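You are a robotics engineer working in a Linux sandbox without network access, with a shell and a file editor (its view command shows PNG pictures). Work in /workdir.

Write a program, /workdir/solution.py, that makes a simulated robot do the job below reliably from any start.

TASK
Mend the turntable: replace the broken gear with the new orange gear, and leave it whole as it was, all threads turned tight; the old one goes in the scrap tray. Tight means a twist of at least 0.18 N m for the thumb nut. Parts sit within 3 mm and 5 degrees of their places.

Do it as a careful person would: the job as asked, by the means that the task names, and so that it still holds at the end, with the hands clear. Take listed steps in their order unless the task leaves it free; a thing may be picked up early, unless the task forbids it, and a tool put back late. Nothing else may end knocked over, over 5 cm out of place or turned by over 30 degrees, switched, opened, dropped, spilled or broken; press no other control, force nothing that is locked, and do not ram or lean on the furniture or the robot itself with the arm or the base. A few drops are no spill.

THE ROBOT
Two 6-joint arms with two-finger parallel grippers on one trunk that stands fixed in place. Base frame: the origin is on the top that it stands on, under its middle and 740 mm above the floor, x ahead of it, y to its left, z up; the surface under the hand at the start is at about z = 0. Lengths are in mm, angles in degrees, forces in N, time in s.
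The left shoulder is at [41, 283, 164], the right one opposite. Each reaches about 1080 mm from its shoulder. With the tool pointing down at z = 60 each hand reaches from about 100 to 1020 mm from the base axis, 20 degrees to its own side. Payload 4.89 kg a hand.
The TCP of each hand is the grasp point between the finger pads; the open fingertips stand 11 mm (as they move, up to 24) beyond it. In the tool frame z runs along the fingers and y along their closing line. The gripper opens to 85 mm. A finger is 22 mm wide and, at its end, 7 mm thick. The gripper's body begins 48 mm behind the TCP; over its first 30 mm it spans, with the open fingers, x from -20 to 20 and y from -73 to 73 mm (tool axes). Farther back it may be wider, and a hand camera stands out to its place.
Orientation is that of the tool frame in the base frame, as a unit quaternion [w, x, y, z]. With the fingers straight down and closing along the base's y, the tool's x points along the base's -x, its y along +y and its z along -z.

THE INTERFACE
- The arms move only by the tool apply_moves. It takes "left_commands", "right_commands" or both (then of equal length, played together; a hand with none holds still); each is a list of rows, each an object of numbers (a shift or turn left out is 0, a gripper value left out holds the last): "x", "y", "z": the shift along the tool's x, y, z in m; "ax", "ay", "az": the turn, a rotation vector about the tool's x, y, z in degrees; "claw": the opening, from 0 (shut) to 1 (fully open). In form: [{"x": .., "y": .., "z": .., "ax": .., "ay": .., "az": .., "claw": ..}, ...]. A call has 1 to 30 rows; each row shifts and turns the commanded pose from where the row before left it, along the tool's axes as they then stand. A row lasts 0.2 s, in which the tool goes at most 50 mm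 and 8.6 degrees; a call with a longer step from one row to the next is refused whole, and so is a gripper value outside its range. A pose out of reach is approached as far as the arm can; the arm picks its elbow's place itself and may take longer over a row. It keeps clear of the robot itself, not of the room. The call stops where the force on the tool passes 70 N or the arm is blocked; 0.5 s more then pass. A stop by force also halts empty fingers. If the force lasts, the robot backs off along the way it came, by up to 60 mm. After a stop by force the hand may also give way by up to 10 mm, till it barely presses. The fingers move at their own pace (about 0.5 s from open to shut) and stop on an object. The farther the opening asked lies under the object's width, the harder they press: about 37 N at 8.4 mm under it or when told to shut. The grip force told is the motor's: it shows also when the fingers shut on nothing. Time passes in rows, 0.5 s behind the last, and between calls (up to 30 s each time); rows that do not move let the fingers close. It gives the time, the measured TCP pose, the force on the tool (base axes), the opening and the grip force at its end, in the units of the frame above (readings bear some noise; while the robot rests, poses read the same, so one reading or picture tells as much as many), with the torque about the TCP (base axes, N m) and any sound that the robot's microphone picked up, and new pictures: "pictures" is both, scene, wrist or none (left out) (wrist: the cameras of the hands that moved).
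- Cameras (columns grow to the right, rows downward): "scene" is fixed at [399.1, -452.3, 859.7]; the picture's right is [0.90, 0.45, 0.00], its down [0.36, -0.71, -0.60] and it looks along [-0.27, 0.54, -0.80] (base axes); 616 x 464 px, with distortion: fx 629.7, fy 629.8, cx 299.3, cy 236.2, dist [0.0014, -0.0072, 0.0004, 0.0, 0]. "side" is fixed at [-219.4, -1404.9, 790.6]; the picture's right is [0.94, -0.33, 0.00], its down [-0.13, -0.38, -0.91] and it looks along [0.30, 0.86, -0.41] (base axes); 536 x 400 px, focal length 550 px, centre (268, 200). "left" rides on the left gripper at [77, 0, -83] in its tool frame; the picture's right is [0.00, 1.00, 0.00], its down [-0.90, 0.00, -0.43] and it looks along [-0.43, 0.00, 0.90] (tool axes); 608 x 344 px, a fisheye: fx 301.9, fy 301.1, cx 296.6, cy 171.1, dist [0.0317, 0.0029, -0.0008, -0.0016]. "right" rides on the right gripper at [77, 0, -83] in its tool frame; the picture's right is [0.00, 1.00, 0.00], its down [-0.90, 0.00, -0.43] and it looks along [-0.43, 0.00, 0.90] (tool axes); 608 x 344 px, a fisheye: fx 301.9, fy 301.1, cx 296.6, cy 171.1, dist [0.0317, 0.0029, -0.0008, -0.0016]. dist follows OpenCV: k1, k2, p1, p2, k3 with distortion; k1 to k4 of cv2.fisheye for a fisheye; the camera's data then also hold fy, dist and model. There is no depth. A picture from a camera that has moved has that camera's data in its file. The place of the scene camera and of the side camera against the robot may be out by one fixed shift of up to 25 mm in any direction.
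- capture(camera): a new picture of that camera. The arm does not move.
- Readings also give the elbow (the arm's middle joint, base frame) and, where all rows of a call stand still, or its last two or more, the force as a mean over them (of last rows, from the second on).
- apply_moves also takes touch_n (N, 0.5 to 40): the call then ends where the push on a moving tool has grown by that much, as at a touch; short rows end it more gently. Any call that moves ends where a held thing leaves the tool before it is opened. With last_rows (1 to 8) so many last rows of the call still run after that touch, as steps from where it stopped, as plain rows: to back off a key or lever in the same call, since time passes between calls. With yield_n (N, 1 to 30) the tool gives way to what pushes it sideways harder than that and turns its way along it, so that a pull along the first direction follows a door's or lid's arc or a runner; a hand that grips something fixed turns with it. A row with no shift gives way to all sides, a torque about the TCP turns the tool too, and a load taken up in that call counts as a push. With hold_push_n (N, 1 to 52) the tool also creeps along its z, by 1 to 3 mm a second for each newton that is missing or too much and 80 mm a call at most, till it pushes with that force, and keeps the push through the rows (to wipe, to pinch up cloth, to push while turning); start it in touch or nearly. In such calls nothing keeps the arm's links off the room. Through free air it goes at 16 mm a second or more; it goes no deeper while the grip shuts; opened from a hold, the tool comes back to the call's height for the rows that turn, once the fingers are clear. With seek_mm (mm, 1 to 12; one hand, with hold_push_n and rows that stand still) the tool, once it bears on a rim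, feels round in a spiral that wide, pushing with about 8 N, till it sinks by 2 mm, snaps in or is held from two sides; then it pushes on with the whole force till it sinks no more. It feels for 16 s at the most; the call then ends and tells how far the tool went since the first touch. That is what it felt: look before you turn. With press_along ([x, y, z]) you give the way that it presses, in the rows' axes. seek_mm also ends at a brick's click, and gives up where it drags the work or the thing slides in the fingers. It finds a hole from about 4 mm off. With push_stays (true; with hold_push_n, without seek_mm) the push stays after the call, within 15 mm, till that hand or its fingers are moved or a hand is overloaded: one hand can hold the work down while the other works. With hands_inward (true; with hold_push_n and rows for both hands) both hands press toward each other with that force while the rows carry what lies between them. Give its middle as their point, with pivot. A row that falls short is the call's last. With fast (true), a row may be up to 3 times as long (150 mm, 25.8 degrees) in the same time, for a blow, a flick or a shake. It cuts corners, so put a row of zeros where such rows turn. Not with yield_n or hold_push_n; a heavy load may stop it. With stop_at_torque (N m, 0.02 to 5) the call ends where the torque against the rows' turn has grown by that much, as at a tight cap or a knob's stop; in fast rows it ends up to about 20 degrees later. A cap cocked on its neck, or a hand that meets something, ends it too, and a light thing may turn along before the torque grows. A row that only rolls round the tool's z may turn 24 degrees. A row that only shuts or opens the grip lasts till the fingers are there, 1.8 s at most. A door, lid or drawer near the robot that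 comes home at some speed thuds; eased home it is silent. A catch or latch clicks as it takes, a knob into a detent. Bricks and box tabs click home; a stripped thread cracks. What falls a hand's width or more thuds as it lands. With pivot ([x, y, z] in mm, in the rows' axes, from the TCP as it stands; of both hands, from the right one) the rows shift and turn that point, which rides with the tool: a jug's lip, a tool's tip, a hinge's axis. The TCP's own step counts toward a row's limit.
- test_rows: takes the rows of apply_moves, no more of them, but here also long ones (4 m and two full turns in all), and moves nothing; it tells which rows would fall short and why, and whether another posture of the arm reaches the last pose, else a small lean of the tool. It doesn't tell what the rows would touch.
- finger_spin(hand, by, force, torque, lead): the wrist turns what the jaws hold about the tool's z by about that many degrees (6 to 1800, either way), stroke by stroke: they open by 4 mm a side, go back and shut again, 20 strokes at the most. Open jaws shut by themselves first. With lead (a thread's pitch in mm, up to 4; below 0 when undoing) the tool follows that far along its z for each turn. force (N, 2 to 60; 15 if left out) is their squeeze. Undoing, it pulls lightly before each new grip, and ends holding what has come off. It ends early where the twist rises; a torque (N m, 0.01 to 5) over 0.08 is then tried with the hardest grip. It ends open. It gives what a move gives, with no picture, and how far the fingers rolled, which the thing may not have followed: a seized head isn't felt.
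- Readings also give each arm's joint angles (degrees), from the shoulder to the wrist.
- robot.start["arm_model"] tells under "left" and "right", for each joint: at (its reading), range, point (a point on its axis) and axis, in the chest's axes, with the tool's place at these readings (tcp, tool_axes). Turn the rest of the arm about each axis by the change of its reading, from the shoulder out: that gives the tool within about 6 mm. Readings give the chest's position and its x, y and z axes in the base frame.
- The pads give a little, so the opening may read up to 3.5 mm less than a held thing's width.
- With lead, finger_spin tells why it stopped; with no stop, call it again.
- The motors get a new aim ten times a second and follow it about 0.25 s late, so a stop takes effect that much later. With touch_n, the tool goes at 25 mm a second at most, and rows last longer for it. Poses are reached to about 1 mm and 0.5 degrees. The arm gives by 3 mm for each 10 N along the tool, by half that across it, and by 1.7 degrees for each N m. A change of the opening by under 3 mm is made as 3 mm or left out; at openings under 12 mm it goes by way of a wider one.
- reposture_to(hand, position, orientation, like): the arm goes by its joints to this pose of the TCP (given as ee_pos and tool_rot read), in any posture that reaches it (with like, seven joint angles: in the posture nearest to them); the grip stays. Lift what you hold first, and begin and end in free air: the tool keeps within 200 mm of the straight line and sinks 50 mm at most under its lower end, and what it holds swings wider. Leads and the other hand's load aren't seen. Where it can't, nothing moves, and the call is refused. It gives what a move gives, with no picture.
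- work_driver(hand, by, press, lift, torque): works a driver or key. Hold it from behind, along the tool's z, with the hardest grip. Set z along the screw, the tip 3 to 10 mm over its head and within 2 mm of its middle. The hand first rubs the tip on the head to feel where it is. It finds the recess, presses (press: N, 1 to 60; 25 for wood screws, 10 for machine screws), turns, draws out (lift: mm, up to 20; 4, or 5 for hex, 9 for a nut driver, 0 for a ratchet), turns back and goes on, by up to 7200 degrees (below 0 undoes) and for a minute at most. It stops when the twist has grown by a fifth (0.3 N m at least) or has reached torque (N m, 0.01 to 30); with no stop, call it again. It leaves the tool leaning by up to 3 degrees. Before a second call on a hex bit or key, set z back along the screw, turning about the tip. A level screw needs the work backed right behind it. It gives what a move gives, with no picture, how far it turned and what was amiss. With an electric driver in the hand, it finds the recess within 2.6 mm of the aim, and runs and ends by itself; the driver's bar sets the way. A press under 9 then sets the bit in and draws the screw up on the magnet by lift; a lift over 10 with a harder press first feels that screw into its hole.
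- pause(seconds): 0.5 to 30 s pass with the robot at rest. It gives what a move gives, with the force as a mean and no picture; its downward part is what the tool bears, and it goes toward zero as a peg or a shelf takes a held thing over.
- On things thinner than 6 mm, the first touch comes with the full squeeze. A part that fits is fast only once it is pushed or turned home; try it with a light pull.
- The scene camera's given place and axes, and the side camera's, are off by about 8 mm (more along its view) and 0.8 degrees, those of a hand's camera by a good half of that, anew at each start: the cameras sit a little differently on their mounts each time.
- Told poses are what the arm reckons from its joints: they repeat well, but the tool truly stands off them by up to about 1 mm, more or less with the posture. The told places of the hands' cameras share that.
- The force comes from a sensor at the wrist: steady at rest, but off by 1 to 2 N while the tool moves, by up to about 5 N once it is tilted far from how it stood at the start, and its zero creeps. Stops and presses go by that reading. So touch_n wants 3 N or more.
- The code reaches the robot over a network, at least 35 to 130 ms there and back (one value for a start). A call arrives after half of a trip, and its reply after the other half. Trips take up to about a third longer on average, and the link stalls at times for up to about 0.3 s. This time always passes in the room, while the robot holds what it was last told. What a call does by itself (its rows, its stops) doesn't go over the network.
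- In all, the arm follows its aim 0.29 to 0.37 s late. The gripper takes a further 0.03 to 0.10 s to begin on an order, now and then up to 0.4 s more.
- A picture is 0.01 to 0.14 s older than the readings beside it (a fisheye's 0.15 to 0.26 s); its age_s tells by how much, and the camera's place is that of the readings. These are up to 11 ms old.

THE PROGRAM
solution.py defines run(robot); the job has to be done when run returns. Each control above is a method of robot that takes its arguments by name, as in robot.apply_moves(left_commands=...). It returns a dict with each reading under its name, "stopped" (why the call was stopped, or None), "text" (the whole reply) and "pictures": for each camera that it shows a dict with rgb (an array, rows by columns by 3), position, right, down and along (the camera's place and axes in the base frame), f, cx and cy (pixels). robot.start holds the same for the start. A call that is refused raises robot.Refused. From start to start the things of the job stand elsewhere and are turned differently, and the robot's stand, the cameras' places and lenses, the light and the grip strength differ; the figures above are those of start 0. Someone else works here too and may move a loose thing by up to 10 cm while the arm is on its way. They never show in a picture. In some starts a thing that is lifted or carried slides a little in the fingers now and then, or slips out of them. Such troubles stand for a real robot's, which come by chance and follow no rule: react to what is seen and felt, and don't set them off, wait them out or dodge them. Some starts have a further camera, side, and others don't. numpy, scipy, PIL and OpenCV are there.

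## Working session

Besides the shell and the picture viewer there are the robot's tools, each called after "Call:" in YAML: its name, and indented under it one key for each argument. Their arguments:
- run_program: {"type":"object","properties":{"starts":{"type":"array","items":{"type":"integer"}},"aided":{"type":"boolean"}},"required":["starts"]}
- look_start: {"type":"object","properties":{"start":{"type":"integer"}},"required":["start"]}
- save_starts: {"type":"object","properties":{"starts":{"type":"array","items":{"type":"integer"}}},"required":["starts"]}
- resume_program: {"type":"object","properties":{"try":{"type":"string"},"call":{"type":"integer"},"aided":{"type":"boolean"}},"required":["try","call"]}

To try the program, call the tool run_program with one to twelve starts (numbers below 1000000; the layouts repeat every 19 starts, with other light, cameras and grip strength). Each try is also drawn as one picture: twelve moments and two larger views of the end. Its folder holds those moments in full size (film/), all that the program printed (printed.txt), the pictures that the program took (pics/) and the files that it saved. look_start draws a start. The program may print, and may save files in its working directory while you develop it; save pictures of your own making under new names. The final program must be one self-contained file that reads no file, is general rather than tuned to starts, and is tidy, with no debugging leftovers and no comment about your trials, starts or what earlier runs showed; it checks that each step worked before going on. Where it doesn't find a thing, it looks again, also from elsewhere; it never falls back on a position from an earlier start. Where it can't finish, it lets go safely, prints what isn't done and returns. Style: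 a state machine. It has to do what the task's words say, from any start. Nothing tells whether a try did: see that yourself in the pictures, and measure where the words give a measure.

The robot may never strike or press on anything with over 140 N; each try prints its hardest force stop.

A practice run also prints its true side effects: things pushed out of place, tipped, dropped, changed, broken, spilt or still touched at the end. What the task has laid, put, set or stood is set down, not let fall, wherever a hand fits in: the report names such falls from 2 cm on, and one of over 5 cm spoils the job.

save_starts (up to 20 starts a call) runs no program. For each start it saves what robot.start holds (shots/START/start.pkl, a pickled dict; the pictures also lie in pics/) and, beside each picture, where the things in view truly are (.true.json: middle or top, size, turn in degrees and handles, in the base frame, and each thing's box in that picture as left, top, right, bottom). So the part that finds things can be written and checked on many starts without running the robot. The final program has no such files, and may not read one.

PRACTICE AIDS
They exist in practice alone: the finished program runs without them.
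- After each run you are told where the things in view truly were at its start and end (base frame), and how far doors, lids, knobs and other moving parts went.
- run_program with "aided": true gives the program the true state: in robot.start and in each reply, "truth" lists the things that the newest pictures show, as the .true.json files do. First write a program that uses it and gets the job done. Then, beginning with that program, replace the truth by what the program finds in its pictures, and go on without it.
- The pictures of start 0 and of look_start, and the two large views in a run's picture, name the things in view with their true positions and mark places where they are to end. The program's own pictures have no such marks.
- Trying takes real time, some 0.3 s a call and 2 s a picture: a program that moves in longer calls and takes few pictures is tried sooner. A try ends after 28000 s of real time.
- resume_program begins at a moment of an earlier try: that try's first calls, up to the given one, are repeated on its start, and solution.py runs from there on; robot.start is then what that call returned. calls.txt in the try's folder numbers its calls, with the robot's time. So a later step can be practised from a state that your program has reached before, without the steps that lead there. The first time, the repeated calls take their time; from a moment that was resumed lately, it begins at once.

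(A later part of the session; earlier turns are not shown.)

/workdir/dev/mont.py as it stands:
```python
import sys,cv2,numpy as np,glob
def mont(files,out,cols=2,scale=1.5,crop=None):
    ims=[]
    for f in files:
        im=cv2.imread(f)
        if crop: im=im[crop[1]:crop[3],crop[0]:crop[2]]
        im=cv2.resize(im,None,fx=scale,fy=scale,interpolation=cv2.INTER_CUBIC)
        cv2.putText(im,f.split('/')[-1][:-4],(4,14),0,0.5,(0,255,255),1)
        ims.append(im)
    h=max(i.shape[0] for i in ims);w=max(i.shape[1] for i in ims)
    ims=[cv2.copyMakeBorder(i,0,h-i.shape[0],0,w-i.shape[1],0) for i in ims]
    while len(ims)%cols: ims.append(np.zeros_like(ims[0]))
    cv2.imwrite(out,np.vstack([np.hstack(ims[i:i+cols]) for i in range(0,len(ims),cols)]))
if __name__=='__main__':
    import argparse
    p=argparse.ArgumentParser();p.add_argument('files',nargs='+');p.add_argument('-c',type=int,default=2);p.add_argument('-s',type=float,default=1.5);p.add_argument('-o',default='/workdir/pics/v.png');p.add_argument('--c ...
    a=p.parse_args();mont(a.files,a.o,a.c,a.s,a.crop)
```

```bash
cd /workdir; ls runs; grep real runs/*/printed.txt; cut -c1-170 runs/*_start0/printed.txt
```

```text
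002_start13
003_start13
004_start13
005_start0
005_start10
005_start12
005_start4
runs/005_start0/printed.txt:real 95.33246493339539 1798181211.321045
runs/005_start10/printed.txt:real 47.68310809135437 1798181212.6475093
runs/005_start12/printed.txt:real 92.35613656044006 1798181212.212378
runs/005_start4/printed.txt:real 50.94154381752014 1798181213.9292712
go [ 507.2 -237.9  360. ] -> [ 506.7 -237.6  359.7] aerr 0.00 f [ 0.   0.  -0.6] m [-0.01  0.03 -0.01] w 85.2 q [6.1, -3.8, 0.0, 91.7, 87.9, 90.0, 6.0] t 1.3
go [220. -20. 300.] -> [219.2 -20.1 301. ] aerr 0.26 f [ 0.5  0.1 -0.9] m [-0.01  0.06  0.01] w 85.2 q [50.3, -10.9, 0.0, 106.5, 95.5, 90.3, 50.3] t 3.8
go [220.  40. 200.] -> [220.4  40.1 200.2] aerr 0.16 f [-0.1  0.1 -0.2] m [-0.02 -0.02  0.01] w 85.2 q [54.8, 0.6, 0.0, 111.4, 112.2, 90.0, 54.8] t 5.2
zero [220.5  39.9 200.2] [-0.34 -0.11  0.  ] f [-0.1  0.1  0.1] [-0.03 -0.02  0.01] w 85.2 dt 1.0
zero [220.5  39.9 200.1] [-0.34 -0.11  0.  ] f [-0.3  0.2 -0.1] [-0.04 -0.04  0.01] w 85.2 dt 0.9
zero [220.5  39.9 200.1] [-0.34 -0.11  0.  ] f [-0.1  0.3  0. ] [-0.06  0.    0.01] w 85.2 dt 0.9
pause [220.5  39.9 200.1] [ 0.   0.1 -0.1] [-0.03  0.    0.02]
pause [220.5  39.9 200.1] [-0.1  0.2 -0.2] [-0.04 -0.01  0.01]
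x+.3 [220.5  39.9 200.1] [-0.34 -0.11  0.  ] f [-0.2  0.2 -0.2] [-0.04 -0.02  0.  ] w 85.2 dt 0.9
x+.3 [219.5  40.3 200.3] [-0.34 -0.23  0.  ] f [ 0.3  0.2 -0.4] [-0.04  0.04  0.01] w 85.2 dt 0.9
x+.3 [219.6  40.3 200.3] [-0.34 -0.11  0.  ] f [ 0.3  0.4 -0.2] [-0.07  0.04  0.01] w 85.2 dt 0.9
x+.3 [219.6  40.3 200.3] [-0.34 -0.11  0.  ] f [ 0.4  0.3 -0.2] [-0.05  0.06  0.01] w 85.2 dt 0.9
x+.3 [218.8  39.9 200.2] [-0.34 -0.11  0.  ] f [ 0.1  0.6 -0.4] [-0.09  0.02  0.01] w 85.2 dt 1.0
x-.3 [218.8  39.9 200.2] [-0.34 -0.11  0.  ] f [ 0.   0.5 -0.4] [-0.08  0.01  0.01] w 85.2 dt 0.9
x-.3 [219.7  40.4 200.2] [-0.34 -0.11  0.  ] f [ 0.4  0.3 -0.3] [-0.05  0.06  0.  ] w 85.2 dt 0.9
x-.3 [219.7  40.4 200.2] [-0.34 -0.11  0.  ] f [ 0.3  0.3 -0.5] [-0.04  0.05  0.01] w 85.2 dt 0.9
x-.3 [219.7  40.4 200.2] [-0.34 -0.11  0.  ] f [ 0.5  0.2 -0.2] [-0.03  0.06  0.  ] w 85.2 dt 0.9
x-.3 [219.7  40.4 200.2] [-0.34 -0.11  0.  ] f [ 0.4  0.2 -0.2] [-0.04  0.05  0.  ] w 85.2 dt 0.9
y+10 [220.3  50.7 200.1] [-0.23 -0.11  0.  ] f [ 0.4  0.  -0.2] [0.01 0.05 0.01] w 85.2 dt 0.9
y-10 [220.1  40.4 199.9] [-0.34 -0.11  0.  ] f [ 0.   0.7 -0.6] [-0.08  0.03  0.  ] w 85.2 dt 0.9
y+10 [220.6  50.1 200.1] [-0.23 -0.23  0.  ] f [-0.3  0.  -0.1] [ 0.01 -0.03  0.02] w 85.2 dt 0.9
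y-10 [220.   40.8 199.8] [-0.34 -0.11  0.  ] f [-0.1  0.1  0.2] [-0.01  0.02  0.02] w 85.2 dt 0.9
y+10 [219.8  50.5 199.7] [-0.23 -0.11  0.  ] f [-0.3  0.3 -0.2] [-0.06 -0.05  0.02] w 85.2 dt 0.9
y-10 [220.   40.2 199.8] [-0.34 -0.11  0.  ] f [ 0.   0.8 -0.2] [-0.13  0.02  0.02] w 85.2 dt 0.9
z+1 [220.   40.  198.7] [-0.23 -0.11  0.  ] f [ 0.3  0.5 -0.3] [-0.08  0.06  0.02] w 85.2 dt 0.9
z+1 [220.   40.1 197.8] [-0.23 -0.11  0.  ] f [-0.1  0.3 -0.4] [-0.06  0.02  0.02] w 85.2 dt 0.9
z+1 [220.   40.1 197.8] [-0.23 -0.11  0.  ] f [-0.1  0.4 -0.5] [-0.08  0.02  0.02] w 85.2 dt 0.9
z-3 [220.2  40.2 200.1] [-0.23 -0.11  0.  ] f [-0.3  0.4 -0.4] [-0.06 -0.02  0.  ] w 85.2 dt 0.9
az.3 [220.3  40.2 200.2] [-0.23 -0.11  0.  ] f [-0.2  0.4 -0.4] [-0.07 -0.01  0.01] w 85.2 dt 0.9
az.3 [220.3  40.3 200.2] [-0.34 -0.11  0.46] f [-0.1  0.4 -0.6] [-0.06 -0.01  0.01] w 85.2 dt 1.0
az.3 [220.3  40.3 200.2] [-0.34 -0.11  1.03] f [-0.1 -0.1 -0.4] [0.01 0.02 0.01] w 85.2 dt 0.9
az [220.3  40.3 200.2] [-0.34 -0.11 -0.11] f [ 0.   0.3 -0.6] [-0.02  0.01  0.01] w 85.2 dt 0.9
roll [220.3  40.4 200. ] [  -0.17   -0.51 -168.07] f [-0.5 -0.3 -0.2] [ 0.05 -0.04  0.01] w 85.2 dt 2.1
roll [220.4  40.1 199.7] [ -0.28   0.42 120.92] f [-0.3  0.1 -0.7] [-0.03 -0.04  0.  ] w 85.2 dt 3.3
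row 1 steps farther than a row can; nothing moved
roll [220.7  40.2 199.6] [  0.51   0.34 168.86] f [-0.1 -0.1 -0.7] [0.01 0.01 0.  ] w 85.2 dt 3.3
roll+z [220.7  40.3 199.6] [ -0.23   0.12 -23.32] f [-0.3  0.5 -0.5] [-0.09 -0.02  0.02] w 85.2 dt 2.1
claw40 [220.7  40.3 199.6] [ -0.23   0.12 -23.32] f [-0.4  0.4 -0.3] [-0.08 -0.02  0.02] w 39.6 dt 1.2
claw36 [220.7  40.3 199.6] [ -0.23   0.12 -23.32] f [-0.3  0.3 -0.3] [-0.06 -0.01  0.01] w 35.6 dt 1.5
claw34 [220.7  40.3 199.6] [ -0.23   0.12 -23.32] f [-0.2  0.3 -0.4] [-0.07  0.01  0.01] w 35.6 dt 1.0
claw20 [220.7  40.3 199.6] [ -0.23   0.12 -23.32] f [-0.5  0.5 -0.5] [-0.1  -0.03  0.01] w 19.6 dt 1.3
claw10 [220.7  40.3 199.6] [ -0.23   0.12 -23.32] f [-0.3  0.3 -0.6] [-0.07 -0.01  0.01] w 9.6 dt 1.2
claw0 [220.7  40.3 199.6] [ -0.23   0.12 -23.32] f [-0.3  0.6 -0.5] [-0.1  -0.01  0.01] w 0.0 dt 1.1
claw85 [220.7  40.3 199.6] [ -0.23   0.12 -23.32] f [-0.2  0.5 -0.5] [-0.1   0.01  0.01] w 85.2 dt 1.5
go [220.  40. 170.] -> [219.8  39.7 169.6] aerr 0.20 f [ 0.8 -0.1 -0.1] m [-0.01  0.13  0.03] w 85.2 q [54.8, 2.4, 0.0, 114.4, 116.9, 89.9, 54.7] t 52.8
go [220.  40. 170.] -> [220.3  40.1 169.7] aerr 0.28 f [-0.5  0.3 -0.2] m [-0.05 -0.07  0.  ] w 85.2 q [54.9, 2.5, 0.0, 114.3, 116.9, 90.1, -4.9] t 55.1
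go [220.  40. 170.] -> [220.2  40.2 170.1] aerr 0.11 f [ 0.  -0.3  0. ] m [0.03 0.   0.04] w 85.2 q [54.8, 2.5, 0.0, 114.3, 116.8, 89.9, -65.2] t 57.5
go [220.  40. 200.] -> [220.6  39.8 199.3] aerr 0.20 f [ 0.6  0.1 -0.6] m [0.01 0.09 0.  ] w 85.2 q [54.8, 0.7, 0.0, 111.4, 112.1, 90.1, -125.3] t 59.9
go [220.  40. 200.] -> [219.9  40.1 200.4] aerr 0.28 f [ 0.6  0.4 -0.2] m [-0.03  0.09  0.02] w 85.2 q [47.8, -7.6, 0.0, 125.5, 133.1, 76.6, -40.1] t 63.1
go [220.  40. 200.] -> [219.7  40.6 200.7] aerr 0.51 f [-0.4  0.3 -0.8] m [-0.07 -0.04  0.04] w 85.2 q [59.0, 8.4, 0.0, 100.6, 96.2, 98.1, -30.1] t 64.8
go [220.  40. 200.] -> [219.9  39.6 198.9] aerr 0.56 f [0.2 0.3 0.3] m [-0.03  0.06 -0.01] w 85.2 q [63.6, -0.2, 0.0, 117.2, 126.0, 107.4, 62.1] t 68.0
go [220.  40. 170.] -> [220.   40.2 169.9] aerr 0.49 f [ 0.   0.  -0.6] m [-0.03  0.01  0.02] w 85.2 q [55.0, 2.4, 0.0, 114.5, 117.2, 90.2, 115.3] t 70.4
go [220.  40. 220.] -> [219.9  40.3 220.1] aerr 0.43 f [ 0.3  0.6 -0.9] m [-0.07  0.06  0.01] w 85.2 q [54.9, -0.4, 0.0, 109.3, 109.0, 90.1, 154.7] t 72.1
real 95.33246493339539 1798181211.321045
```

```bash
cd /workdir/dev; cat > vis0.py <<'EOF'
import json,glob,numpy as np,cv2
from scipy.spatial.transform import Rotation as Rot
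from scipy.optimize import least_squares
def load(f):
    f=f[:-4] if f.endswith('.png') else f
    d=json.load(open(f+'.json')); d['rgb']=cv2.imread(f+'.png')[:,:,::-1].copy(); return d
class View:
    def __init__(s,d,fix=np.zeros(6)):
        s.d=d; s.rgb=d['rgb']; s.K=np.array([[d['f'],0,d['cx']],[0,d.get('fy',d['f']),d['cy']],[0,0,1.]]); s.k=np.array(d.get('dist',[0]*5),float); s.fish=d.get('model')=='fisheye'
        s.R0=np.column_stack([d['right'],d['down'],d['along']]); s.p0=np.array(d['position'],float); s.set(fix)
    def set(s,fix):
        s.R=s.R0@Rot.from_rotvec(np.radians(fix[3:6])).as_matrix(); s.p=s.p0+s.R0@fix[:3]; return s
    def proj(s,P):
        c=(np.asarray(P,float)-s.p)@s.R; r=np.hypot(c[...,0],c[...,1])+1e-9
        if s.fish:
            t=np.arctan2(r,c[...,2]); t2=t*t; k=s.k; g=t*(1+t2*(k[0]+t2*(k[1]+t2*(k[2]+t2*k[3]))))/r
        else:
            t2=(r/c[...,2])**2; g=(1+t2*(s.k[0]+t2*s.k[1]))/c[...,2]
        return np.stack([s.K[0,0]*g*c[...,0]+s.K[0,2],s.K[1,1]*g*c[...,1]+s.K[1,2]],-1)
    def rays(s,uv):
        uv=np.asarray(uv,float); x=(uv[...,0]-s.K[0,2])/s.K[0,0]; y=(uv[...,1]-s.K[1,2])/s.K[1,1]; td=np.hypot(x,y)+1e-9; t=td.copy(); k=s.k
        for _ in range(6):
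            t2=t*t; t=td/(1+t2*(k[0]+t2*(k[1]+t2*(k[2]+t2*k[3]))))
        return np.stack([np.sin(t)*x/td,np.sin(t)*y/td,np.cos(t)],-1)@s.R.T
    def hit(s,uv,z):
        r=s.rays(uv); return s.p+r*((z-s.p[2])/r[...,2])[...,None]
    def top(s,c,z,half,res=0.5):
        hx,hy=half if np.ndim(half) else (half,half)
        xs=np.arange(-hx,hx+1e-6,res); ys=np.arange(-hy,hy+1e-6,res)
        X,Y=np.meshgrid(xs,ys,indexing='ij'); P=np.stack([c[0]+X,c[1]+Y,np.full_like(X,z)],-1)
        uv=s.proj(P).astype(np.float32); return cv2.remap(s.rgb,uv[...,0],uv[...,1],cv2.INTER_CUBIC)
def dots(v):
    g=cv2.cvtColor(v.rgb,cv2.COLOR_RGB2GRAY).astype(np.float32)
    bg=cv2.morphologyEx(cv2.GaussianBlur(g,(0,0),1),cv2.MORPH_OPEN,cv2.getStructuringElement(cv2.MORPH_ELLIPSE,(27,27)))
    th=g-bg
    m=((th>45)&(bg<90)).astype(np.uint8)
    n,lab,st,cen=cv2.connectedComponentsWithStats(m)
    out=[]
    for i in range(1,n):
        x,y,w,h,a=st[i]
        if a<10 or a>500 or a<0.55*w*h or x<3 or y<3 or x+w>g.shape[1]-3 or y+h>g.shape[0]-3: continue
        sl=np.s_[y-2:y+h+2,x-2:x+w+2]; t=th[sl]; pk=np.percentile(t[lab[sl]==i],80); wt=np.clip((t/pk-0.25)/0.5,0,1)
        yy,xx=np.mgrid[sl]; out.append([(wt*xx).sum()/wt.sum(),(wt*yy).sum()/wt.sum(),wt.sum()])
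    return np.array(out)
EOF
cat > cal0.py <<'EOF'
from vis0 import *
for run,P in (('0',(220,40)),('10',(320,240)),('4',(270,190)),('12',(320,40))):
    vs=[View(load(f)) for f in sorted(glob.glob(f'../runs/005_start{run}/pics/*right.png'))[1:]]
    D=[dots(v) for v in vs]
    def model(x):
        a=np.radians(np.arange(12)*30+x[2]); b=a+np.radians(15)
        return np.vstack([np.c_[x[0]+x[4]*np.cos(a),x[1]+x[4]*np.sin(a),np.full(12,x[3])],np.c_[x[0]+x[5]*np.cos(b),x[1]+x[5]*np.sin(b),np.full(12,x[3])]])
    x=np.array([*P,0,113,57,39,0,0,0,0,0,0,0,0,0.])
    obs=[]
    for v,d in zip(vs,D):
        w=v.hit(d[:,:2],113); M=model(x)
        dist=np.linalg.norm(w[:,None,:2]-M[None,:,:2],axis=2); j=dist.argmin(1); ok=dist.min(1)<10.5
        obs.append((d[ok,:2],j[ok]))
    for intr in (0,1):
      def res(x):
        M=model(x); o=[]
        for v,(uv,j) in zip(vs,obs):
            p=v.set(x[6:12]).proj(M[j]); c=v.K[:2,2]
            if intr: p=(p-c)*(1+x[12]/100)+c+x[13:15]
            o.append((p-uv).ravel())
        return np.concatenate(o)
      r=least_squares(res,x,loss='soft_l1',f_scale=0.3)
      print(run,np.round(r.x,2).tolist(),'med',np.median(abs(r.fun)).round(3),len(r.fun)//2, vs[0].K[0,0])
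    k=0;l=[]
    for uv,j in obs:
        e=r.fun[k:k+2*len(j)].reshape(-1,2);k+=2*len(j); l.append((len(j),*np.median(e,0).round(2).tolist()))
    print(l)
EOF
python3 cal0.py
```

```text
0 [219.95, 38.4, -0.54, 116.8, 56.55, 39.79, -2.21, 3.96, -2.23, 0.24, -0.39, 0.37, 0.0, 0.0, 0.0] med 0.473 266 301.9
0 [219.97, 38.35, -0.41, 116.82, 56.46, 39.74, -2.93, 4.54, -6.37, -0.05, 1.38, 0.36, 2.45, 8.24, 2.36] med 0.419 266 301.9
[(24, -0.15, 0.89), (24, -2.56, -0.86), (24, 0.24, 0.49), (24, -0.24, 0.04), (24, 0.1, 0.39), (25, 0.23, -0.36), (24, -0.22, 0.37), (25, 0.56, 0.16), (24, -0.11, -0.25), (24, -0.09, 0.01), (24, -0.03, -0.85)]
10 [321.44, 240.1, -0.63, 115.33, 56.86, 40.01, 0.65, 4.54, -0.63, -0.17, -0.02, 0.02, 0.0, 0.0, 0.0] med 0.172 264 301.9
10 [321.44, 240.1, -0.6, 115.46, 56.77, 39.95, 0.45, 4.75, -1.13, -0.37, -0.25, 0.0, 0.35, -1.52, 1.31] med 0.17 264 301.9
[(24, -0.05, 0.09), (24, -0.73, -0.41), (24, 0.07, 0.07), (24, 0.11, -0.29), (24, -0.73, 0.4), (24, 0.04, 0.19), (24, -0.11, -0.16), (24, 0.32, -0.1), (24, 0.13, 0.15), (24, 0.09, 0.05), (24, 0.36, -0.11)]
4 [269.26, 189.52, -0.19, 116.04, 57.34, 40.35, -0.28, 5.8, -4.22, -0.39, 0.07, 0.0, 0.0, 0.0, 0.0] med 0.206 264 301.9
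4 [269.26, 189.53, -0.23, 115.83, 57.49, 40.45, 0.06, 5.47, -3.47, -0.1, 0.77, 0.04, -0.54, 4.22, -1.92] med 0.199 264 301.9
[(24, 0.03, -0.11), (24, -1.65, 0.89), (24, -0.58, -0.22), (24, 0.3, 0.08), (24, -0.12, -0.11), (24, 0.36, -0.34), (24, 0.17, 0.13), (24, -0.02, 0.51), (24, -0.05, 0.11), (24, 0.25, -0.2), (24, 0.0, -0.16)]
12 [320.04, 41.46, -0.55, 116.42, 56.72, 39.91, 0.16, 1.48, 5.07, -0.42, -0.32, 0.45, 0.0, 0.0, 0.0] med 0.208 264 301.9
12 [320.04, 41.44, -0.5, 116.55, 56.61, 39.83, -0.1, 1.8, 3.77, -1.04, 0.14, 0.44, 0.83, 1.93, 3.67] med 0.188 264 301.9
[(24, -0.04, -0.05), (24, 0.01, -0.24), (24, -1.44, -0.16), (24, 0.11, -0.02), (24, 0.21, 0.09), (24, 0.17, 0.13), (24, -0.02, 0.14), (24, -0.6, 0.88), (24, -0.29, 0.0), (24, 0.22, -0.28), (24, 0.48, -0.17)]
```

```bash
cd /workdir/dev; cat > lib1.py <<'EOF'
import math, time
import numpy as np, cv2
from scipy.spatial.transform import Rotation as Rot
from scipy.optimize import least_squares
def log(*a):
    with open('log.txt','a') as f: print(*a,file=f)
def quat2R(q): return Rot.from_quat([q[1],q[2],q[3],q[0]]).as_matrix()
DOWN=np.diag([-1.,1.,-1.])
def Rz(a): return Rot.from_euler('z',a,degrees=True).as_matrix()
def down(yaw=0,pitch=0): return Rz(yaw)@DOWN@Rot.from_euler('y',pitch,degrees=True).as_matrix()
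def wrap(a,per=360): return (a+per/2)%per-per/2
BASE={'right':np.array([60,-420.]),'left':np.array([60,420.])}
class Arm:
    def __init__(s,robot,hand):
        s.robot=robot; s.hand=hand; s.take(robot.start); s.sync()
    def alpha(s,p):
        d=np.array(p[:2])-BASE[s.hand]; sg=1 if s.hand=='left' else -1
        return math.degrees(math.atan2(d[1],d[0])+sg*math.asin(min(1,133/np.hypot(*d))))
    def take(s,r):
        s.r=r; h=s.hand
        s.p=np.array(r[h+'_ee_pos'],float); s.R=quat2R(r[h+'_tool_rot'])
        s.f=np.array(r.get(h+'_mean force',r[h+'_ft_force'])); s.m=np.array(r[h+'_moment']); s.w=r[h+'_grip_width']; s.q=r[h+'_joint angles']; s.g=r[h+'_grasp_force']
        y=math.degrees(math.atan2(-s.R[0,1],s.R[1,1])); ref=(s.q[0]-s.q[6])*(1 if h=='right' else -1)
        s.yaw=ref+wrap(y-ref)
        return r
    def sync(s):
        s.cp=s.p.copy(); s.cR=s.R.copy(); s.cyaw=s.yaw; s.cpitch=-math.degrees(math.asin(-s.R[2,0]))
    def rows(s,p1,yaw,pitch=0,step=45,astep=8,claw=None):
        p0=s.cp; d=np.linalg.norm(p1-p0)
        if d<0.01 and abs(pitch-s.cpitch)<0.01: astep=23.9
        n=max(1,int(math.ceil(max(d/step,math.hypot(yaw-s.cyaw,pitch-s.cpitch)/astep))))
        out=[];R=s.cR
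        for i in range(1,n+1):
            R1=down(s.cyaw+(yaw-s.cyaw)*i/n,s.cpitch+(pitch-s.cpitch)*i/n)
            rv=Rot.from_matrix(R.T@R1).as_rotvec(degrees=True); dd=R.T@(p1-p0)/n/1000
            if np.linalg.norm(rv)>8.5: rv[:2]=0; R1=R@Rot.from_rotvec(rv,degrees=True).as_matrix()
            row=dict(x=float(dd[0]),y=float(dd[1]),z=float(dd[2]),ax=float(rv[0]),ay=float(rv[1]),az=float(rv[2]))
            if claw is not None: row['claw']=claw/85
            out.append(row); R=R1
        s.cp=p1.copy(); s.cR=R; s.cyaw=yaw; s.cpitch=pitch
        return out
    def play(s,rows,tag='',**k):
        for i in range(0,len(rows),30):
            r=s.take(s.robot.apply_moves(**{s.hand+'_commands':rows[i:i+30]},**k))
            if r['stopped']: log('STOP',r['stopped']); break
        extra={a:b for a,b in r.items() if not a.startswith(('left','right','chest')) and a not in ('text','time','truth','pictures','stopped')}
        log('%.1f'%r['time'],tag,np.round(s.cp,1),'%.1f'%s.cyaw,'->',s.p,'%.1f'%s.yaw,'f',s.f,'m',s.m,'w',s.w,s.g,'q7',s.q[6],extra or '')
        if r['stopped'] or 'hold_push_n' in k or 'yield_n' in k or np.linalg.norm(s.p-s.cp)>3: s.sync()
        return r
    def go(s,p,yaw=None,pitch=0,step=45,claw=None,still=0,astep=8,**k):
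        yaw=s.cyaw if yaw is None else yaw
        return s.play(s.rows(np.array(p,float),yaw,pitch,step=step,claw=claw,astep=astep)+[dict(x=0)]*still,'go',**k)
    def grip(s,w,still=0): return s.play([dict(claw=w/85)]+[dict(x=0)]*still,'grip')
    def pic(s):
        r=s.robot.capture(camera=s.hand); s.truth=r.get('truth'); return r['pictures'][s.hand]
    def look(s,p,yaw=None,pitch=0,claw=None):
        s.go(p,yaw,pitch,claw=claw,still=3); return s.pic()
def truth(r,name):
    return [t for t in r.get('truth',[]) if t['name']==name and 'centre' in t]
def tr(a,*names):
    a.pic()
    for t in a.truth:
        if t['name'] in names and 'centre' in t: log('   T',t['name'],t['centre'],t['yaw'],t['tilt'])
EOF
sed -n '/^class View/,$p' vis0.py >> lib1.py
cat >> lib1.py <<'EOF'
def calibrate(pics,P):
    vs=[View(p) for p in pics]; D=[dots(v) for v in vs]
    def model(x):
        a=np.radians(np.arange(12)*30+x[2]); b=a+np.radians(15)
        return np.vstack([np.c_[x[0]+57*np.cos(a),x[1]+57*np.sin(a),np.full(12,x[3])],np.c_[x[0]+40*np.cos(b),x[1]+40*np.sin(b),np.full(12,x[3])]])
    x=np.array([P[0],P[1],0,116,0,0,0,0,0,0.]); obs=[]
    for v,d in zip(vs,D):
        w=v.hit(d[:,:2],116); dist=np.linalg.norm(w[:,None,:2]-model(x)[None,:,:2],axis=2); j=dist.argmin(1); ok=dist.min(1)<10.5
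        obs.append((d[ok,:2],j[ok]))
    def res(x):
        M=model(x); return np.concatenate([(v.set(x[4:]).proj(M[j])-uv).ravel() for v,(uv,j) in zip(vs,obs)])
    r=least_squares(res,x,loss='soft_l1',f_scale=0.3)
    log('cal',np.round(r.x,2).tolist(),np.median(abs(r.fun)))
    return r.x
EOF
cat > e5.py <<'EOF'
def unscrew(a,c,z):
    al=a.alpha(c)
    a.go([*c,160],al-160,claw=36)
    a.go([*c,z],al-160,touch_n=6)
    for k in range(12):
        a.grip(0,still=2)
        p=a.cp+[0,0,0.9]
        a.go(a.cp,al+165); a.go(p+[0,0,1.2],still=3)
        if a.f[2]>-2.0 and k>3:
            r=a.go(a.cp+[0,0,14],touch_n=5)
            if not r['stopped']: return
        a.go(p,claw=35,still=1)
        a.go(p,al-160)
def run(robot):
    a=Arm(robot,'right'); b=Arm(robot,'left')
    T=lambda n:np.array(truth(robot.start,n)[0]['centre'])
    P=T('dotted platter'); C=T('blue bridge'); G=T('orange gear'); TR=T('scrap tray')
    b.go([*b.p[:2],420],0); a.go([*a.p[:2],400],0)
    d=b.cp[:2]-BASE['left']; be=math.degrees(math.atan2(d[1],d[0])); D=np.hypot(*d); rows=[]
    for t in np.linspace(0,1,9)[1:]:
        bb=math.radians(be+(130-be)*t); p=np.array([*(BASE['left']+(D+(400-D)*min(1,2*t))*np.array([math.cos(bb),math.sin(bb)])),420]); rows+=b.rows(p,150*t)
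    b.play(rows); log(b.q)
    a.look([230,0,400],0); robot.capture(camera='scene')
    a.look([230,-100,400],90)
    pics=[a.look([P[0],P[1],z],yaw,pit) for yaw,z,pit in ((180,190,0),(90,200,-20),(90,170,0),(90,200,15),(0,170,0),(-80,190,0))]
    x=calibrate(pics,P); o=x[:2]-P[:2]
    free=[]; 
    def spot(r):
        best=None
        for X in range(120,520,10):
            for Y in range(-420,200,10):
                q=np.array([X,Y])
                cl=min([np.hypot(*(q-TR[:2]))-72,np.hypot(max(abs(X-C[0])-50,0),max(abs(Y-C[1])-108,0)),np.hypot(X,Y)-95,np.hypot(*(q-G[:2]))-30,np.hypot(*(q-BASE['right']))-200,(T('leaflet')[0]-150-X)]+[np.hypot(*(q-f))-rr for f,rr in free])
                if cl>r:
                    c=np.hypot(*(q-C[:2]))
                    if best is None or c<best[0]: best=(c,q)
        return best[1]
    sb=spot(112); free.append((sb,60)); free.append((sb+[0,70],40)); free.append((sb-[0,70],40))
    sp=spot(80); free.append((sp,68))
    s1=spot(40); free.append((s1,20)); s2=spot(40)
    log('spots',sb,sp,s1,s2)
    def setdown(q,z,yaw,w,zc=160):
        a.go([*a.cp[:2],zc]); a.pic(); a.go([*q,zc],yaw); a.go([*q,z+10]); a.go([*q,z-6],touch_n=4); a.grip(w); a.look([*q,z+45],claw=85)
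    a.go([*x[:2],170],90,claw=70); a.go([*x[:2],140],90,touch_n=5); a.grip(0,still=2); a.go([*x[:2],160],step=8,still=3)
    setdown(sp,33,90,70,170); a.go([*sp,180])
    c=C[:2]+o
    for u in (-90,90):
        a.look([c[0],c[1]+u,150],0); a.look([c[0],c[1]+u,150],90)
    for u,q in ((-90,s1),(90,s2)):
        unscrew(a,c+[0,u],112.5)
        a.go([*a.cp[:2],160]); a.go(a.cp,90,still=3); tr(a,'thumb nut','turntable housing')
        setdown(q,26.5,90,45); a.go([*q,170])
    a.look([c[0],c[1]-20,180],0); a.look([c[0],c[1]-90,140],90);  a.look([c[0],c[1]-20,150],90)
    tr(a,'blue bridge','turntable housing')
    a.go([c[0],c[1]-5,150],90,claw=55); a.go([c[0],c[1]-5,101],touch_n=5); a.grip(0,still=2); a.pic()
    a.go([*a.cp[:2],155],step=5,touch_n=8,still=3); tr(a,'blue bridge','teal gear')
    setdown(sb,24,90,55); a.look([*sb,180],0); a.look([*sb,180],90)
    for yaw in (90,0,180): a.look([c[0],c[1]-7,150],yaw)
    a.look([c[0]+60,c[1]-7,150],0);a.look([c[0]+40,c[1]-7,140],0,15)
    a.go([c[0],c[1]-7,150],90,claw=40); a.go([c[0],c[1]-7,89],touch_n=5); a.grip(0,still=2); a.pic()
    a.go([*a.cp[:2],150],step=5,touch_n=8,still=3); tr(a,'broken gear','teal gear')
    setdown(TR[:2]+o,43,90,40); a.go([*a.cp[:2],170]); tr(a,'broken gear','teal gear','turntable housing')
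    for yaw in (90,0,180): a.look([c[0],c[1]-7,150],yaw)
    a.look([c[0]+60,c[1]-7,150],0); a.look([c[0],c[1]-90,135],0); a.look([c[0],c[1]+90,140],0); a.look([c[0]-60,c[1]-7,100],0,-40)
    a.go([c[0]-60,c[1]-7,180],0); a.look([*G[:2],170],90); a.look([*G[:2],150],0)
EOF
cat lib1.py e5.py > ../solution.py; python3 -c "import ast;ast.parse(open('../solution.py').read())"
```

```text
(no output)
```

Call:
run_program:
  starts: [13,10,12]
  aided: true

```text
start 13: the program ran to its end; ended at 372 s after 210 calls; force stops 0; side effects: none; picture: runs/006_start13/film.png
truly, at the start (base frame, mm): teal gear middle [320.0, 140.0, 85.0], turned -90.0 degrees; orange gear middle [355.0, 317.0, 13.0], turned 129.0 degrees; blue bridge middle [320.0, 100.0, 82.0], turned -90.0 degrees; dotted platter middle [320.0, 140.0, 120.0], turned -90.0 degrees; thumb nut middle [320.0, 190.0, 94.0], turned -90.0 degrees; thumb nut middle [320.0, 10.0, 94.0], turned -90.0 degrees; broken gear middle [320.0, 93.0, 63.0], turned -90.0 degrees; scrap tray top [314.0, -192.0, 4.0], turned -56.0 degrees; leaflet middle [597.0, 10.0, 133.0], turned -92.0 degrees; filament spool middle [670.0, 660.0, 32.0], turned -90.0 degrees; turntable housing middle [320.0, 100.0, 49.0], turned -90.0 degrees; scrap tray middle [314.0, -192.0, 11.0], turned -56.0 degrees
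truly, at the end (base frame, mm): teal gear middle [321.0, 141.0, 85.0], turned -90.0 degrees; orange gear middle [355.0, 317.0, 13.0], turned 129.0 degrees; blue bridge middle [150.0, 156.0, 5.0], turned -90.0 degrees; dotted platter middle [190.0, -40.0, 13.0], turned -90.0 degrees; thumb nut middle [400.0, -41.0, 8.0], turned -158.0 degrees; thumb nut middle [320.0, -46.0, 8.0], turned -158.0 degrees; broken gear middle [315.0, -192.0, 17.0], turned -90.0 degrees; scrap tray top [314.0, -192.0, 4.0], turned -56.0 degrees; turntable housing middle [321.0, 101.0, 49.0], turned -90.0 degrees; leaflet middle [597.0, 10.0, 133.0], turned -92.0 degrees

start 10: the program ran to its end; ended at 353 s after 211 calls; force stops 0; side effects: none; picture: runs/006_start10/film.png
truly, at the start (base frame, mm): teal gear middle [320.0, 240.0, 85.0], turned -90.0 degrees; orange gear middle [265.0, 393.0, 13.0], turned -126.0 degrees; blue bridge middle [320.0, 200.0, 82.0], turned -90.0 degrees; dotted platter middle [320.0, 240.0, 120.0], turned -90.0 degrees; thumb nut middle [320.0, 290.0, 94.0], turned -90.0 degrees; thumb nut middle [320.0, 110.0, 94.0], turned -90.0 degrees; broken gear middle [320.0, 193.0, 63.0], turned -90.0 degrees; scrap tray top [478.0, -87.0, 4.0], turned -69.0 degrees; turntable housing middle [320.0, 200.0, 49.0], turned -90.0 degrees; leaflet middle [583.0, 228.0, 133.0], turned -71.0 degrees; filament spool middle [670.0, 760.0, 32.0], turned -90.0 degrees; scrap tray middle [478.0, -87.0, 11.0], turned -69.0 degrees
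truly, at the end (base frame, mm): teal gear middle [321.0, 239.0, 85.0], turned -89.0 degrees; orange gear middle [265.0, 393.0, 13.0], turned -126.0 degrees; blue bridge middle [150.0, 196.0, 5.0], turned -89.0 degrees; dotted platter middle [321.0, 10.0, 13.0], turned -90.0 degrees; thumb nut middle [209.0, 32.0, 8.0], turned -157.0 degrees; thumb nut middle [229.0, 93.0, 8.0], turned -156.0 degrees; broken gear middle [479.0, -88.0, 17.0], turned -86.0 degrees; scrap tray top [478.0, -87.0, 4.0], turned -69.0 degrees; turntable housing middle [323.0, 199.0, 49.0], turned -88.0 degrees; leaflet middle [583.0, 228.0, 133.0], turned -71.0 degrees

start 12: the program ran to its end; ended at 359 s after 208 calls; force stops 0; side effects: none; picture: runs/006_start12/film.png
truly, at the start (base frame, mm): teal gear middle [320.0, 40.0, 85.0], turned -90.0 degrees; orange gear middle [215.0, 57.0, 13.0], turned 151.0 degrees; blue bridge middle [320.0, 0.0, 82.0], turned -90.0 degrees; dotted platter middle [320.0, 40.0, 120.0], turned -90.0 degrees; thumb nut middle [320.0, 90.0, 94.0], turned -90.0 degrees; thumb nut middle [320.0, -90.0, 94.0], turned -90.0 degrees; broken gear middle [320.0, -7.0, 63.0], turned -90.0 degrees; scrap tray top [429.0, -271.0, 4.0], turned -66.0 degrees; leaflet middle [671.0, 24.0, 133.0], turned -74.0 degrees; turntable housing middle [320.0, 0.0, 49.0], turned -90.0 degrees; stepper motor middle [700.0, -580.0, 31.0], turned -75.0 degrees; scrap tray middle [429.0, -271.0, 11.0], turned -66.0 degrees
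truly, at the end (base frame, mm): teal gear middle [319.0, 40.0, 85.0], turned -91.0 degrees; orange gear middle [215.0, 57.0, 13.0], turned 151.0 degrees; blue bridge middle [159.0, 194.0, 5.0], turned -91.0 degrees; dotted platter middle [181.0, -52.0, 13.0], turned -90.0 degrees; thumb nut middle [420.0, -70.0, 8.0], turned -113.0 degrees; thumb nut middle [420.0, 0.0, 8.0], turned -130.0 degrees; broken gear middle [429.0, -271.0, 17.0], turned -93.0 degrees; scrap tray top [429.0, -271.0, 4.0], turned -66.0 degrees; turntable housing middle [317.0, 0.0, 49.0], turned -91.0 degrees; scrap tray middle [429.0, -271.0, 11.0], turned -66.0 degrees
```

```bash
cd /workdir; grep -h '^cal' runs/006*/log.txt; grep -n -A48 'go .* 113. \|112.5\]' runs/006_start10/log.txt | cut -c1-150 | sed 's/  */ /g' | head -52; ls runs/006_start10/pics/*.png | xargs -n1 basename | tr '\n' ' '
```

```text
cal [321.36, 239.97, -0.03, 115.28, 0.01, 4.77, -0.98, -0.11, 0.2, -0.58] 0.11393326300630591
cal [320.08, 41.34, -0.5, 115.65, -0.99, 1.44, 5.01, -0.31, 0.07, 0.58] 0.12239628358431531
cal [320.55, 140.69, -0.27, 114.57, -0.27, -0.54, 6.92, -0.26, -0.35, -0.03] 0.08861546034404455
32:71.7 go [321.4 110. 112.5] -109.3 -> [321.1 110.1 112.7] -109.4 f [-0.4 -0.5 -0.2] m [ 0.09 -0.04 0. ] w 36.4 0.1 q7 159.9 
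33:73.1 grip [321.4 110. 112.5] -109.3 -> [320.7 110.1 112.7] -109.3 f [-1.46 0.35 0.08] m [ 0. 0.02 -0.03] w 24.4 43.6 q7 159.8 
34:76.7 go [321.4 110. 112.5] 215.7 -> [320.8 110.1 113.5] 215.5 f [-2.4 0.6 2.7] m [-0.12 -0.19 -0.02] w 24.4 44.1 q7 -164.8 
35-78.2 go [321.4 110. 114.6] 215.7 -> [320.8 110.1 113.5] 215.6 f [-0.49 1.08 -2.61] m [-0.13 -0.21 -0.02] w 24.4 44.2 q7 -164.9 
36-79.2 go [321.4 110. 113.4] 215.7 -> [321. 110.2 113.8] 215.6 f [0.1 0.2 0. ] m [-0.03 0. 0. ] w 35.3 0.1 q7 -164.9 
37-82.7 go [321.4 110. 113.4] -109.3 -> [321.3 110.1 113.3] -109.3 f [-0.5 -0.2 0. ] m [ 0.03 -0.07 -0.01] w 35.3 0.0 q7 159.9 
38-84.1 grip [321.4 110. 113.4] -109.3 -> [320.6 110.4 113.4] -109.2 f [-2.63 0.6 0.64] m [-0.03 -0.1 0. ] w 24.9 43.9 q7 159.8 
39-87.6 go [321.4 110. 113.4] 215.7 -> [320.8 110. 114.4] 215.7 f [-1.9 -0.7 2.5] m [ 0.1 -0.04 -0.02] w 24.1 43.7 q7 -165.0 
40-89.0 go [321.4 110. 115.5] 215.7 -> [320.8 110. 114.4] 215.7 f [-0.5 0.08 -2.55] m [ 0.1 -0.09 0.04] w 24.1 44.0 q7 -165.1 
41-90.1 go [321.4 110. 114.3] 215.7 -> [320.9 110.1 114.6] 215.7 f [-0.2 0.2 0.2] m [-0.02 -0.03 -0.01] w 35.3 0.0 q7 -165.1 
42-93.6 go [321.4 110. 114.3] -109.3 -> [321.4 109.9 114.1] -109.3 f [-0.7 -0.1 0.4] m [ 0.02 -0.1 -0.03] w 35.3 0.0 q7 159.9 
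43-95.0 grip [321.4 110. 114.3] -109.3 -> [320.5 110.3 114.2] -109.2 f [-3.02 1.3 0.83] m [-0.15 -0.08 -0.02] w 25.2 44.1 q7 159.8 
44-98.5 go [321.4 110. 114.3] 215.7 -> [320. 109.5 115.1] 215.5 f [-5.8 -3.7 3.6] m [-0.02 -0.07 -0.04] w 24.1 44.2 q7 -164.8 
45-99.9 go [321.4 110. 116.4] 215.7 -> [320. 109.5 115.2] 215.5 f [-4.66 -2.23 -1.54] m [ 0. -0.02 -0.03] w 24.1 43.9 q7 -164.8 
46-101.0 go [321.4 110. 115.2] 215.7 -> [321.4 110.1 115.2] 215.5 f [-0.2 0.5 -0.3] m [-0.08 -0.04 -0.01] w 35.3 0.0 q7 -165.0 
47-104.5 go [321.4 110. 115.2] -109.3 -> [321.4 110.1 115.2] -109.4 f [-0.6 0.6 -0.2] m [-0.08 -0.09 -0.01] w 35.3 0.0 q7 160.0 
48-105.9 grip [321.4 110. 115.2] -109.3 -> [320.7 110.2 115.2] -109.3 f [-2.15 1.44 0.36] m [-0.06 0.01 0.02] w 25.2 43.8 q7 159.9 
49-109.4 go [321.4 110. 115.2] 215.7 -> [320.3 109.4 115.8] 215.5 f [-4.8 -3.8 3.6] m [ 0.04 0. -0.04] w 24.1 44.4 q7 -164.8 
50-110.8 go [321.4 110. 117.3] 215.7 -> [320.4 109.4 115.8] 215.5 f [-3.98 -2.46 -1.41] m [ 0.06 -0.01 -0.04] w 24.1 43.7 q7 -164.9 
51-111.9 go [321.4 110. 116.1] 215.7 -> [321.7 109.9 116. ] 215.5 f [-0.4 0. 0. ] m [ 0.01 -0.05 0. ] w 35.3 0.0 q7 -165.0 
52-115.3 go [321.4 110. 116.1] -109.3 -> [321.5 110. 116. ] -109.4 f [-0.2 -0.3 -0.1] m [ 0.06 -0.01 0.01] w 35.3 0.0 q7 159.9 
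53-116.8 grip [321.4 110. 116.1] -109.3 -> [320.7 110.5 116.3] -109.2 f [-2.24 1.12 0.44] m [-0.05 0.07 0. ] w 25.2 43.9 q7 159.8 
54-120.2 go [321.4 110. 116.1] 215.7 -> [320.6 109.3 117.3] 215.9 f [-2.6 -5.1 4.1] m [ 0.1 -0.03 -0.03] w 24.1 43.5 q7 -165.2 
55-121.7 go [321.4 110. 118.2] 215.7 -> [320.6 109.3 117.3] 215.7 f [-1.28 -3.41 -1.66] m [ 0.02 0.01 -0.01] w 24.1 44.1 q7 -165.2 
56-STOP stopped in row 1 (right hand): the force on the tool changed by as much as was asked; the commanded pose now lies on the row's line, as far al
57-122.7 go [321.4 110. 132.2] 215.7 -> [320.6 109.3 117.2] 215.9 f [-1.1 -1.2 -1. ] m [-0.02 -0.07 0. ] w 24.1 44.0 q7 -165.2 {'stopped in row 1 (
58-123.8 go [321.4 110. 117. ] 215.9 -> [321.9 110.4 117.1] 215.9 f [-0.4 -0.5 0.5] m [ 0.07 -0.07 -0.02] w 35.3 0.0 q7 -165.4 
59-127.2 go [321.4 110. 117. ] -109.3 -> [321.7 110.4 116.7] -109.5 f [-0.6 -0.5 0.2] m [ 0.08 -0.11 -0.02] w 35.3 0.1 q7 160.0 
60-128.7 grip [321.4 110. 117. ] -109.3 -> [321.2 110.6 117.2] -109.4 f [-2.59 0.23 0.54] m [ 0.02 -0.02 0.01] w 25.2 43.8 q7 160.0 
61-132.1 go [321.4 110. 117. ] 215.7 -> [322.1 109.3 118. ] 215.3 f [-1.9 -3.4 3.3] m [-0.17 0.03 -0.03] w 24.1 43.8 q7 -164.8 
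62-133.6 go [321.4 110. 119.1] 215.7 -> [322.1 109.3 118. ] 215.4 f [-1.2 -2.79 -1.25] m [-0.16 0.02 -0.01] w 24.1 43.6 q7 -164.8 
63-STOP stopped in row 1 (right hand): the force on the tool changed by as much as was asked; the commanded pose now lies on the row's line, as far al
64-134.6 go [321.4 110. 133.1] 215.7 -> [322.1 109.4 118. ] 215.4 f [-0.2 -3. 0.1] m [0.04 0.02 0.02] w 24.1 43.8 q7 -164.8 {'stopped in row 1 (rig
65-136.1 go [321.4 110. 117.9] 215.4 -> [321.3 110.5 118.2] 215.4 f [0. 0.1 0.1] m [-0.02 0. -0.01] w 35.3 0.1 q7 -164.8 
66-139.5 go [321.4 110. 117.9] -109.3 -> [321.4 111. 117.8] -109.4 f [-0.7 0.1 -0.2] m [-0.01 -0.1 0. ] w 35.3 0.1 q7 160.0 
67-140.9 grip [321.4 110. 117.9] -109.3 -> [322.1 110.6 118.1] -109.3 f [ 2.4 -0.44 0.18] m [-0.03 -0.09 0.03] w 25.2 43.8 q7 159.9 
68-144.4 go [321.4 110. 117.9] 215.7 -> [322.1 110.1 118.9] 216.2 f [ 1.3 -4.5 3. ] m [-0.14 -0.05 -0.01] w 24.1 43.9 q7 -165.6 
69-145.8 go [321.4 110. 120. ] 215.7 -> [322. 110.1 119.2] 216.2 f [ 1.95 -4.14 -0.99] m [-0.05 -0.1 -0.01] w 24.1 43.7 q7 -165.6 
70-147.1 go [321.4 110. 134. ] 215.7 -> [320.9 111.2 133.9] 215.9 f [-0.4 0. -0.8] m [ 0.02 -0.04 -0.02] w 24.1 43.8 q7 -165.3 
71-147.9 go [321.4 110. 160. ] 215.7 -> [320.8 111.3 160.6] 215.9 f [-0.2 -0.3 -0.8] m [ 0.05 -0.02 -0.02] w 24.1 43.4 q7 -165.2 
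72-150.4 go [321.4 110. 160. ] 90.0 -> [320.7 111.4 160.5] 90.3 f [-0.37 0.06 -0.34] m [-0.05 -0.05 -0.01] w 24.1 43.8 q7 -39.6 
73- T thumb nut [320.0, 290.0, 94.0] -90.0 0
74- T thumb nut [320.0, 112.0, 142.0] -156.0 0
75- T turntable housing [321.0, 200.0, 49.0] -90.0 0
76-151.3 go [321.4 110. 160. ] 90.0 -> [320.8 111.4 160.5] 90.3 f [-0.3 0.2 -0.29] m [-0.07 -0.06 -0.01] w 24.1 43.7 q7 -39.6 
77-152.6 go [230. 90. 160.] 90.0 -> [229.9 90.2 159.9] 90.3 f [-0.3 0.3 -0.6] m [-0.03 -0.05 -0.02] w 24.1 44.3 q7 -33.2 
78-153.9 go [230. 90. 36.5] 90.0 -> [229.8 91.9 36. ] 90.3 f [-0.3 -0.4 -0.2] m [ 0.07 -0.04 0.01] w 24.1 44.0 q7 -33.1 
79-STOP stopped in row 1 (right hand): the force on the tool changed by as much as was asked; the commanded pose now lies on the row's line, as far al
80-155.2 go [230. 90. 20.5] 90.0 -> [229.7 91.8 26.8] 90.3 f [-1.1 -0.5 0.7] m [ 0.05 -0.11 -0.02] w 24.1 43.8 q7 -33.1 {'stopped in row 1 (rig
81-156.3 grip [229.7 91.8 26.8] 90.3 -> [228.5 91.5 28.1] 90.2 f [-4.71 -1.13 3.82] m [ 0.06 -0.27 -0.04] w 44.8 0.1 q7 -32.7 
82-157.7 go [230. 90. 71.5] 90.3 -> [229.9 89.7 72. ] 90.2 f [-0.39 -0.28 0.2 ] m [ 0.01 -0.02 -0.02] w 84.8 0.1 q7 -33.3 
--
000_left.png 000_right.png 000_scene.png 000_side.png 006_right.png 007_scene.png 009_right.png 012_right.png 014_right.png 017_right.png 019_right.png 022_right.png 024_right.png 032_right.png 039_right.png 043_right.png 045_right.png 048_right.png 050_right.png 103_right.png 105_right.png 112_right.png 162_right.png 164_right.png 171_right.png 174_right.png 176_right.png 178_right.png 179_right.png 184_right.png 186_right.png 188_right.png 194_right.png 197_right.png 199_right.png 201_right.png 203_right.png 205_right.png 208_right.png 210_right.png 214_right.png 216_right.png 218_right.png 225_right.png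 227_right.png 229_right.png 231_right.png 233_right.png 236_right.png 238_right.png 240_right.png 242_right.png 245_right.png 247_right.png 
```

```bash
cd /workdir/runs/006_start10/pics; python3 /workdir/dev/mont.py 006_right.png 009_right.png 188_right.png 199_right.png 201_right.png 208_right.png 214_right.png 227_right.png 233_right.png 236_right.png 242_right.png 247_right.png -c 3 -s 1.08
```

```text
(no output)
```

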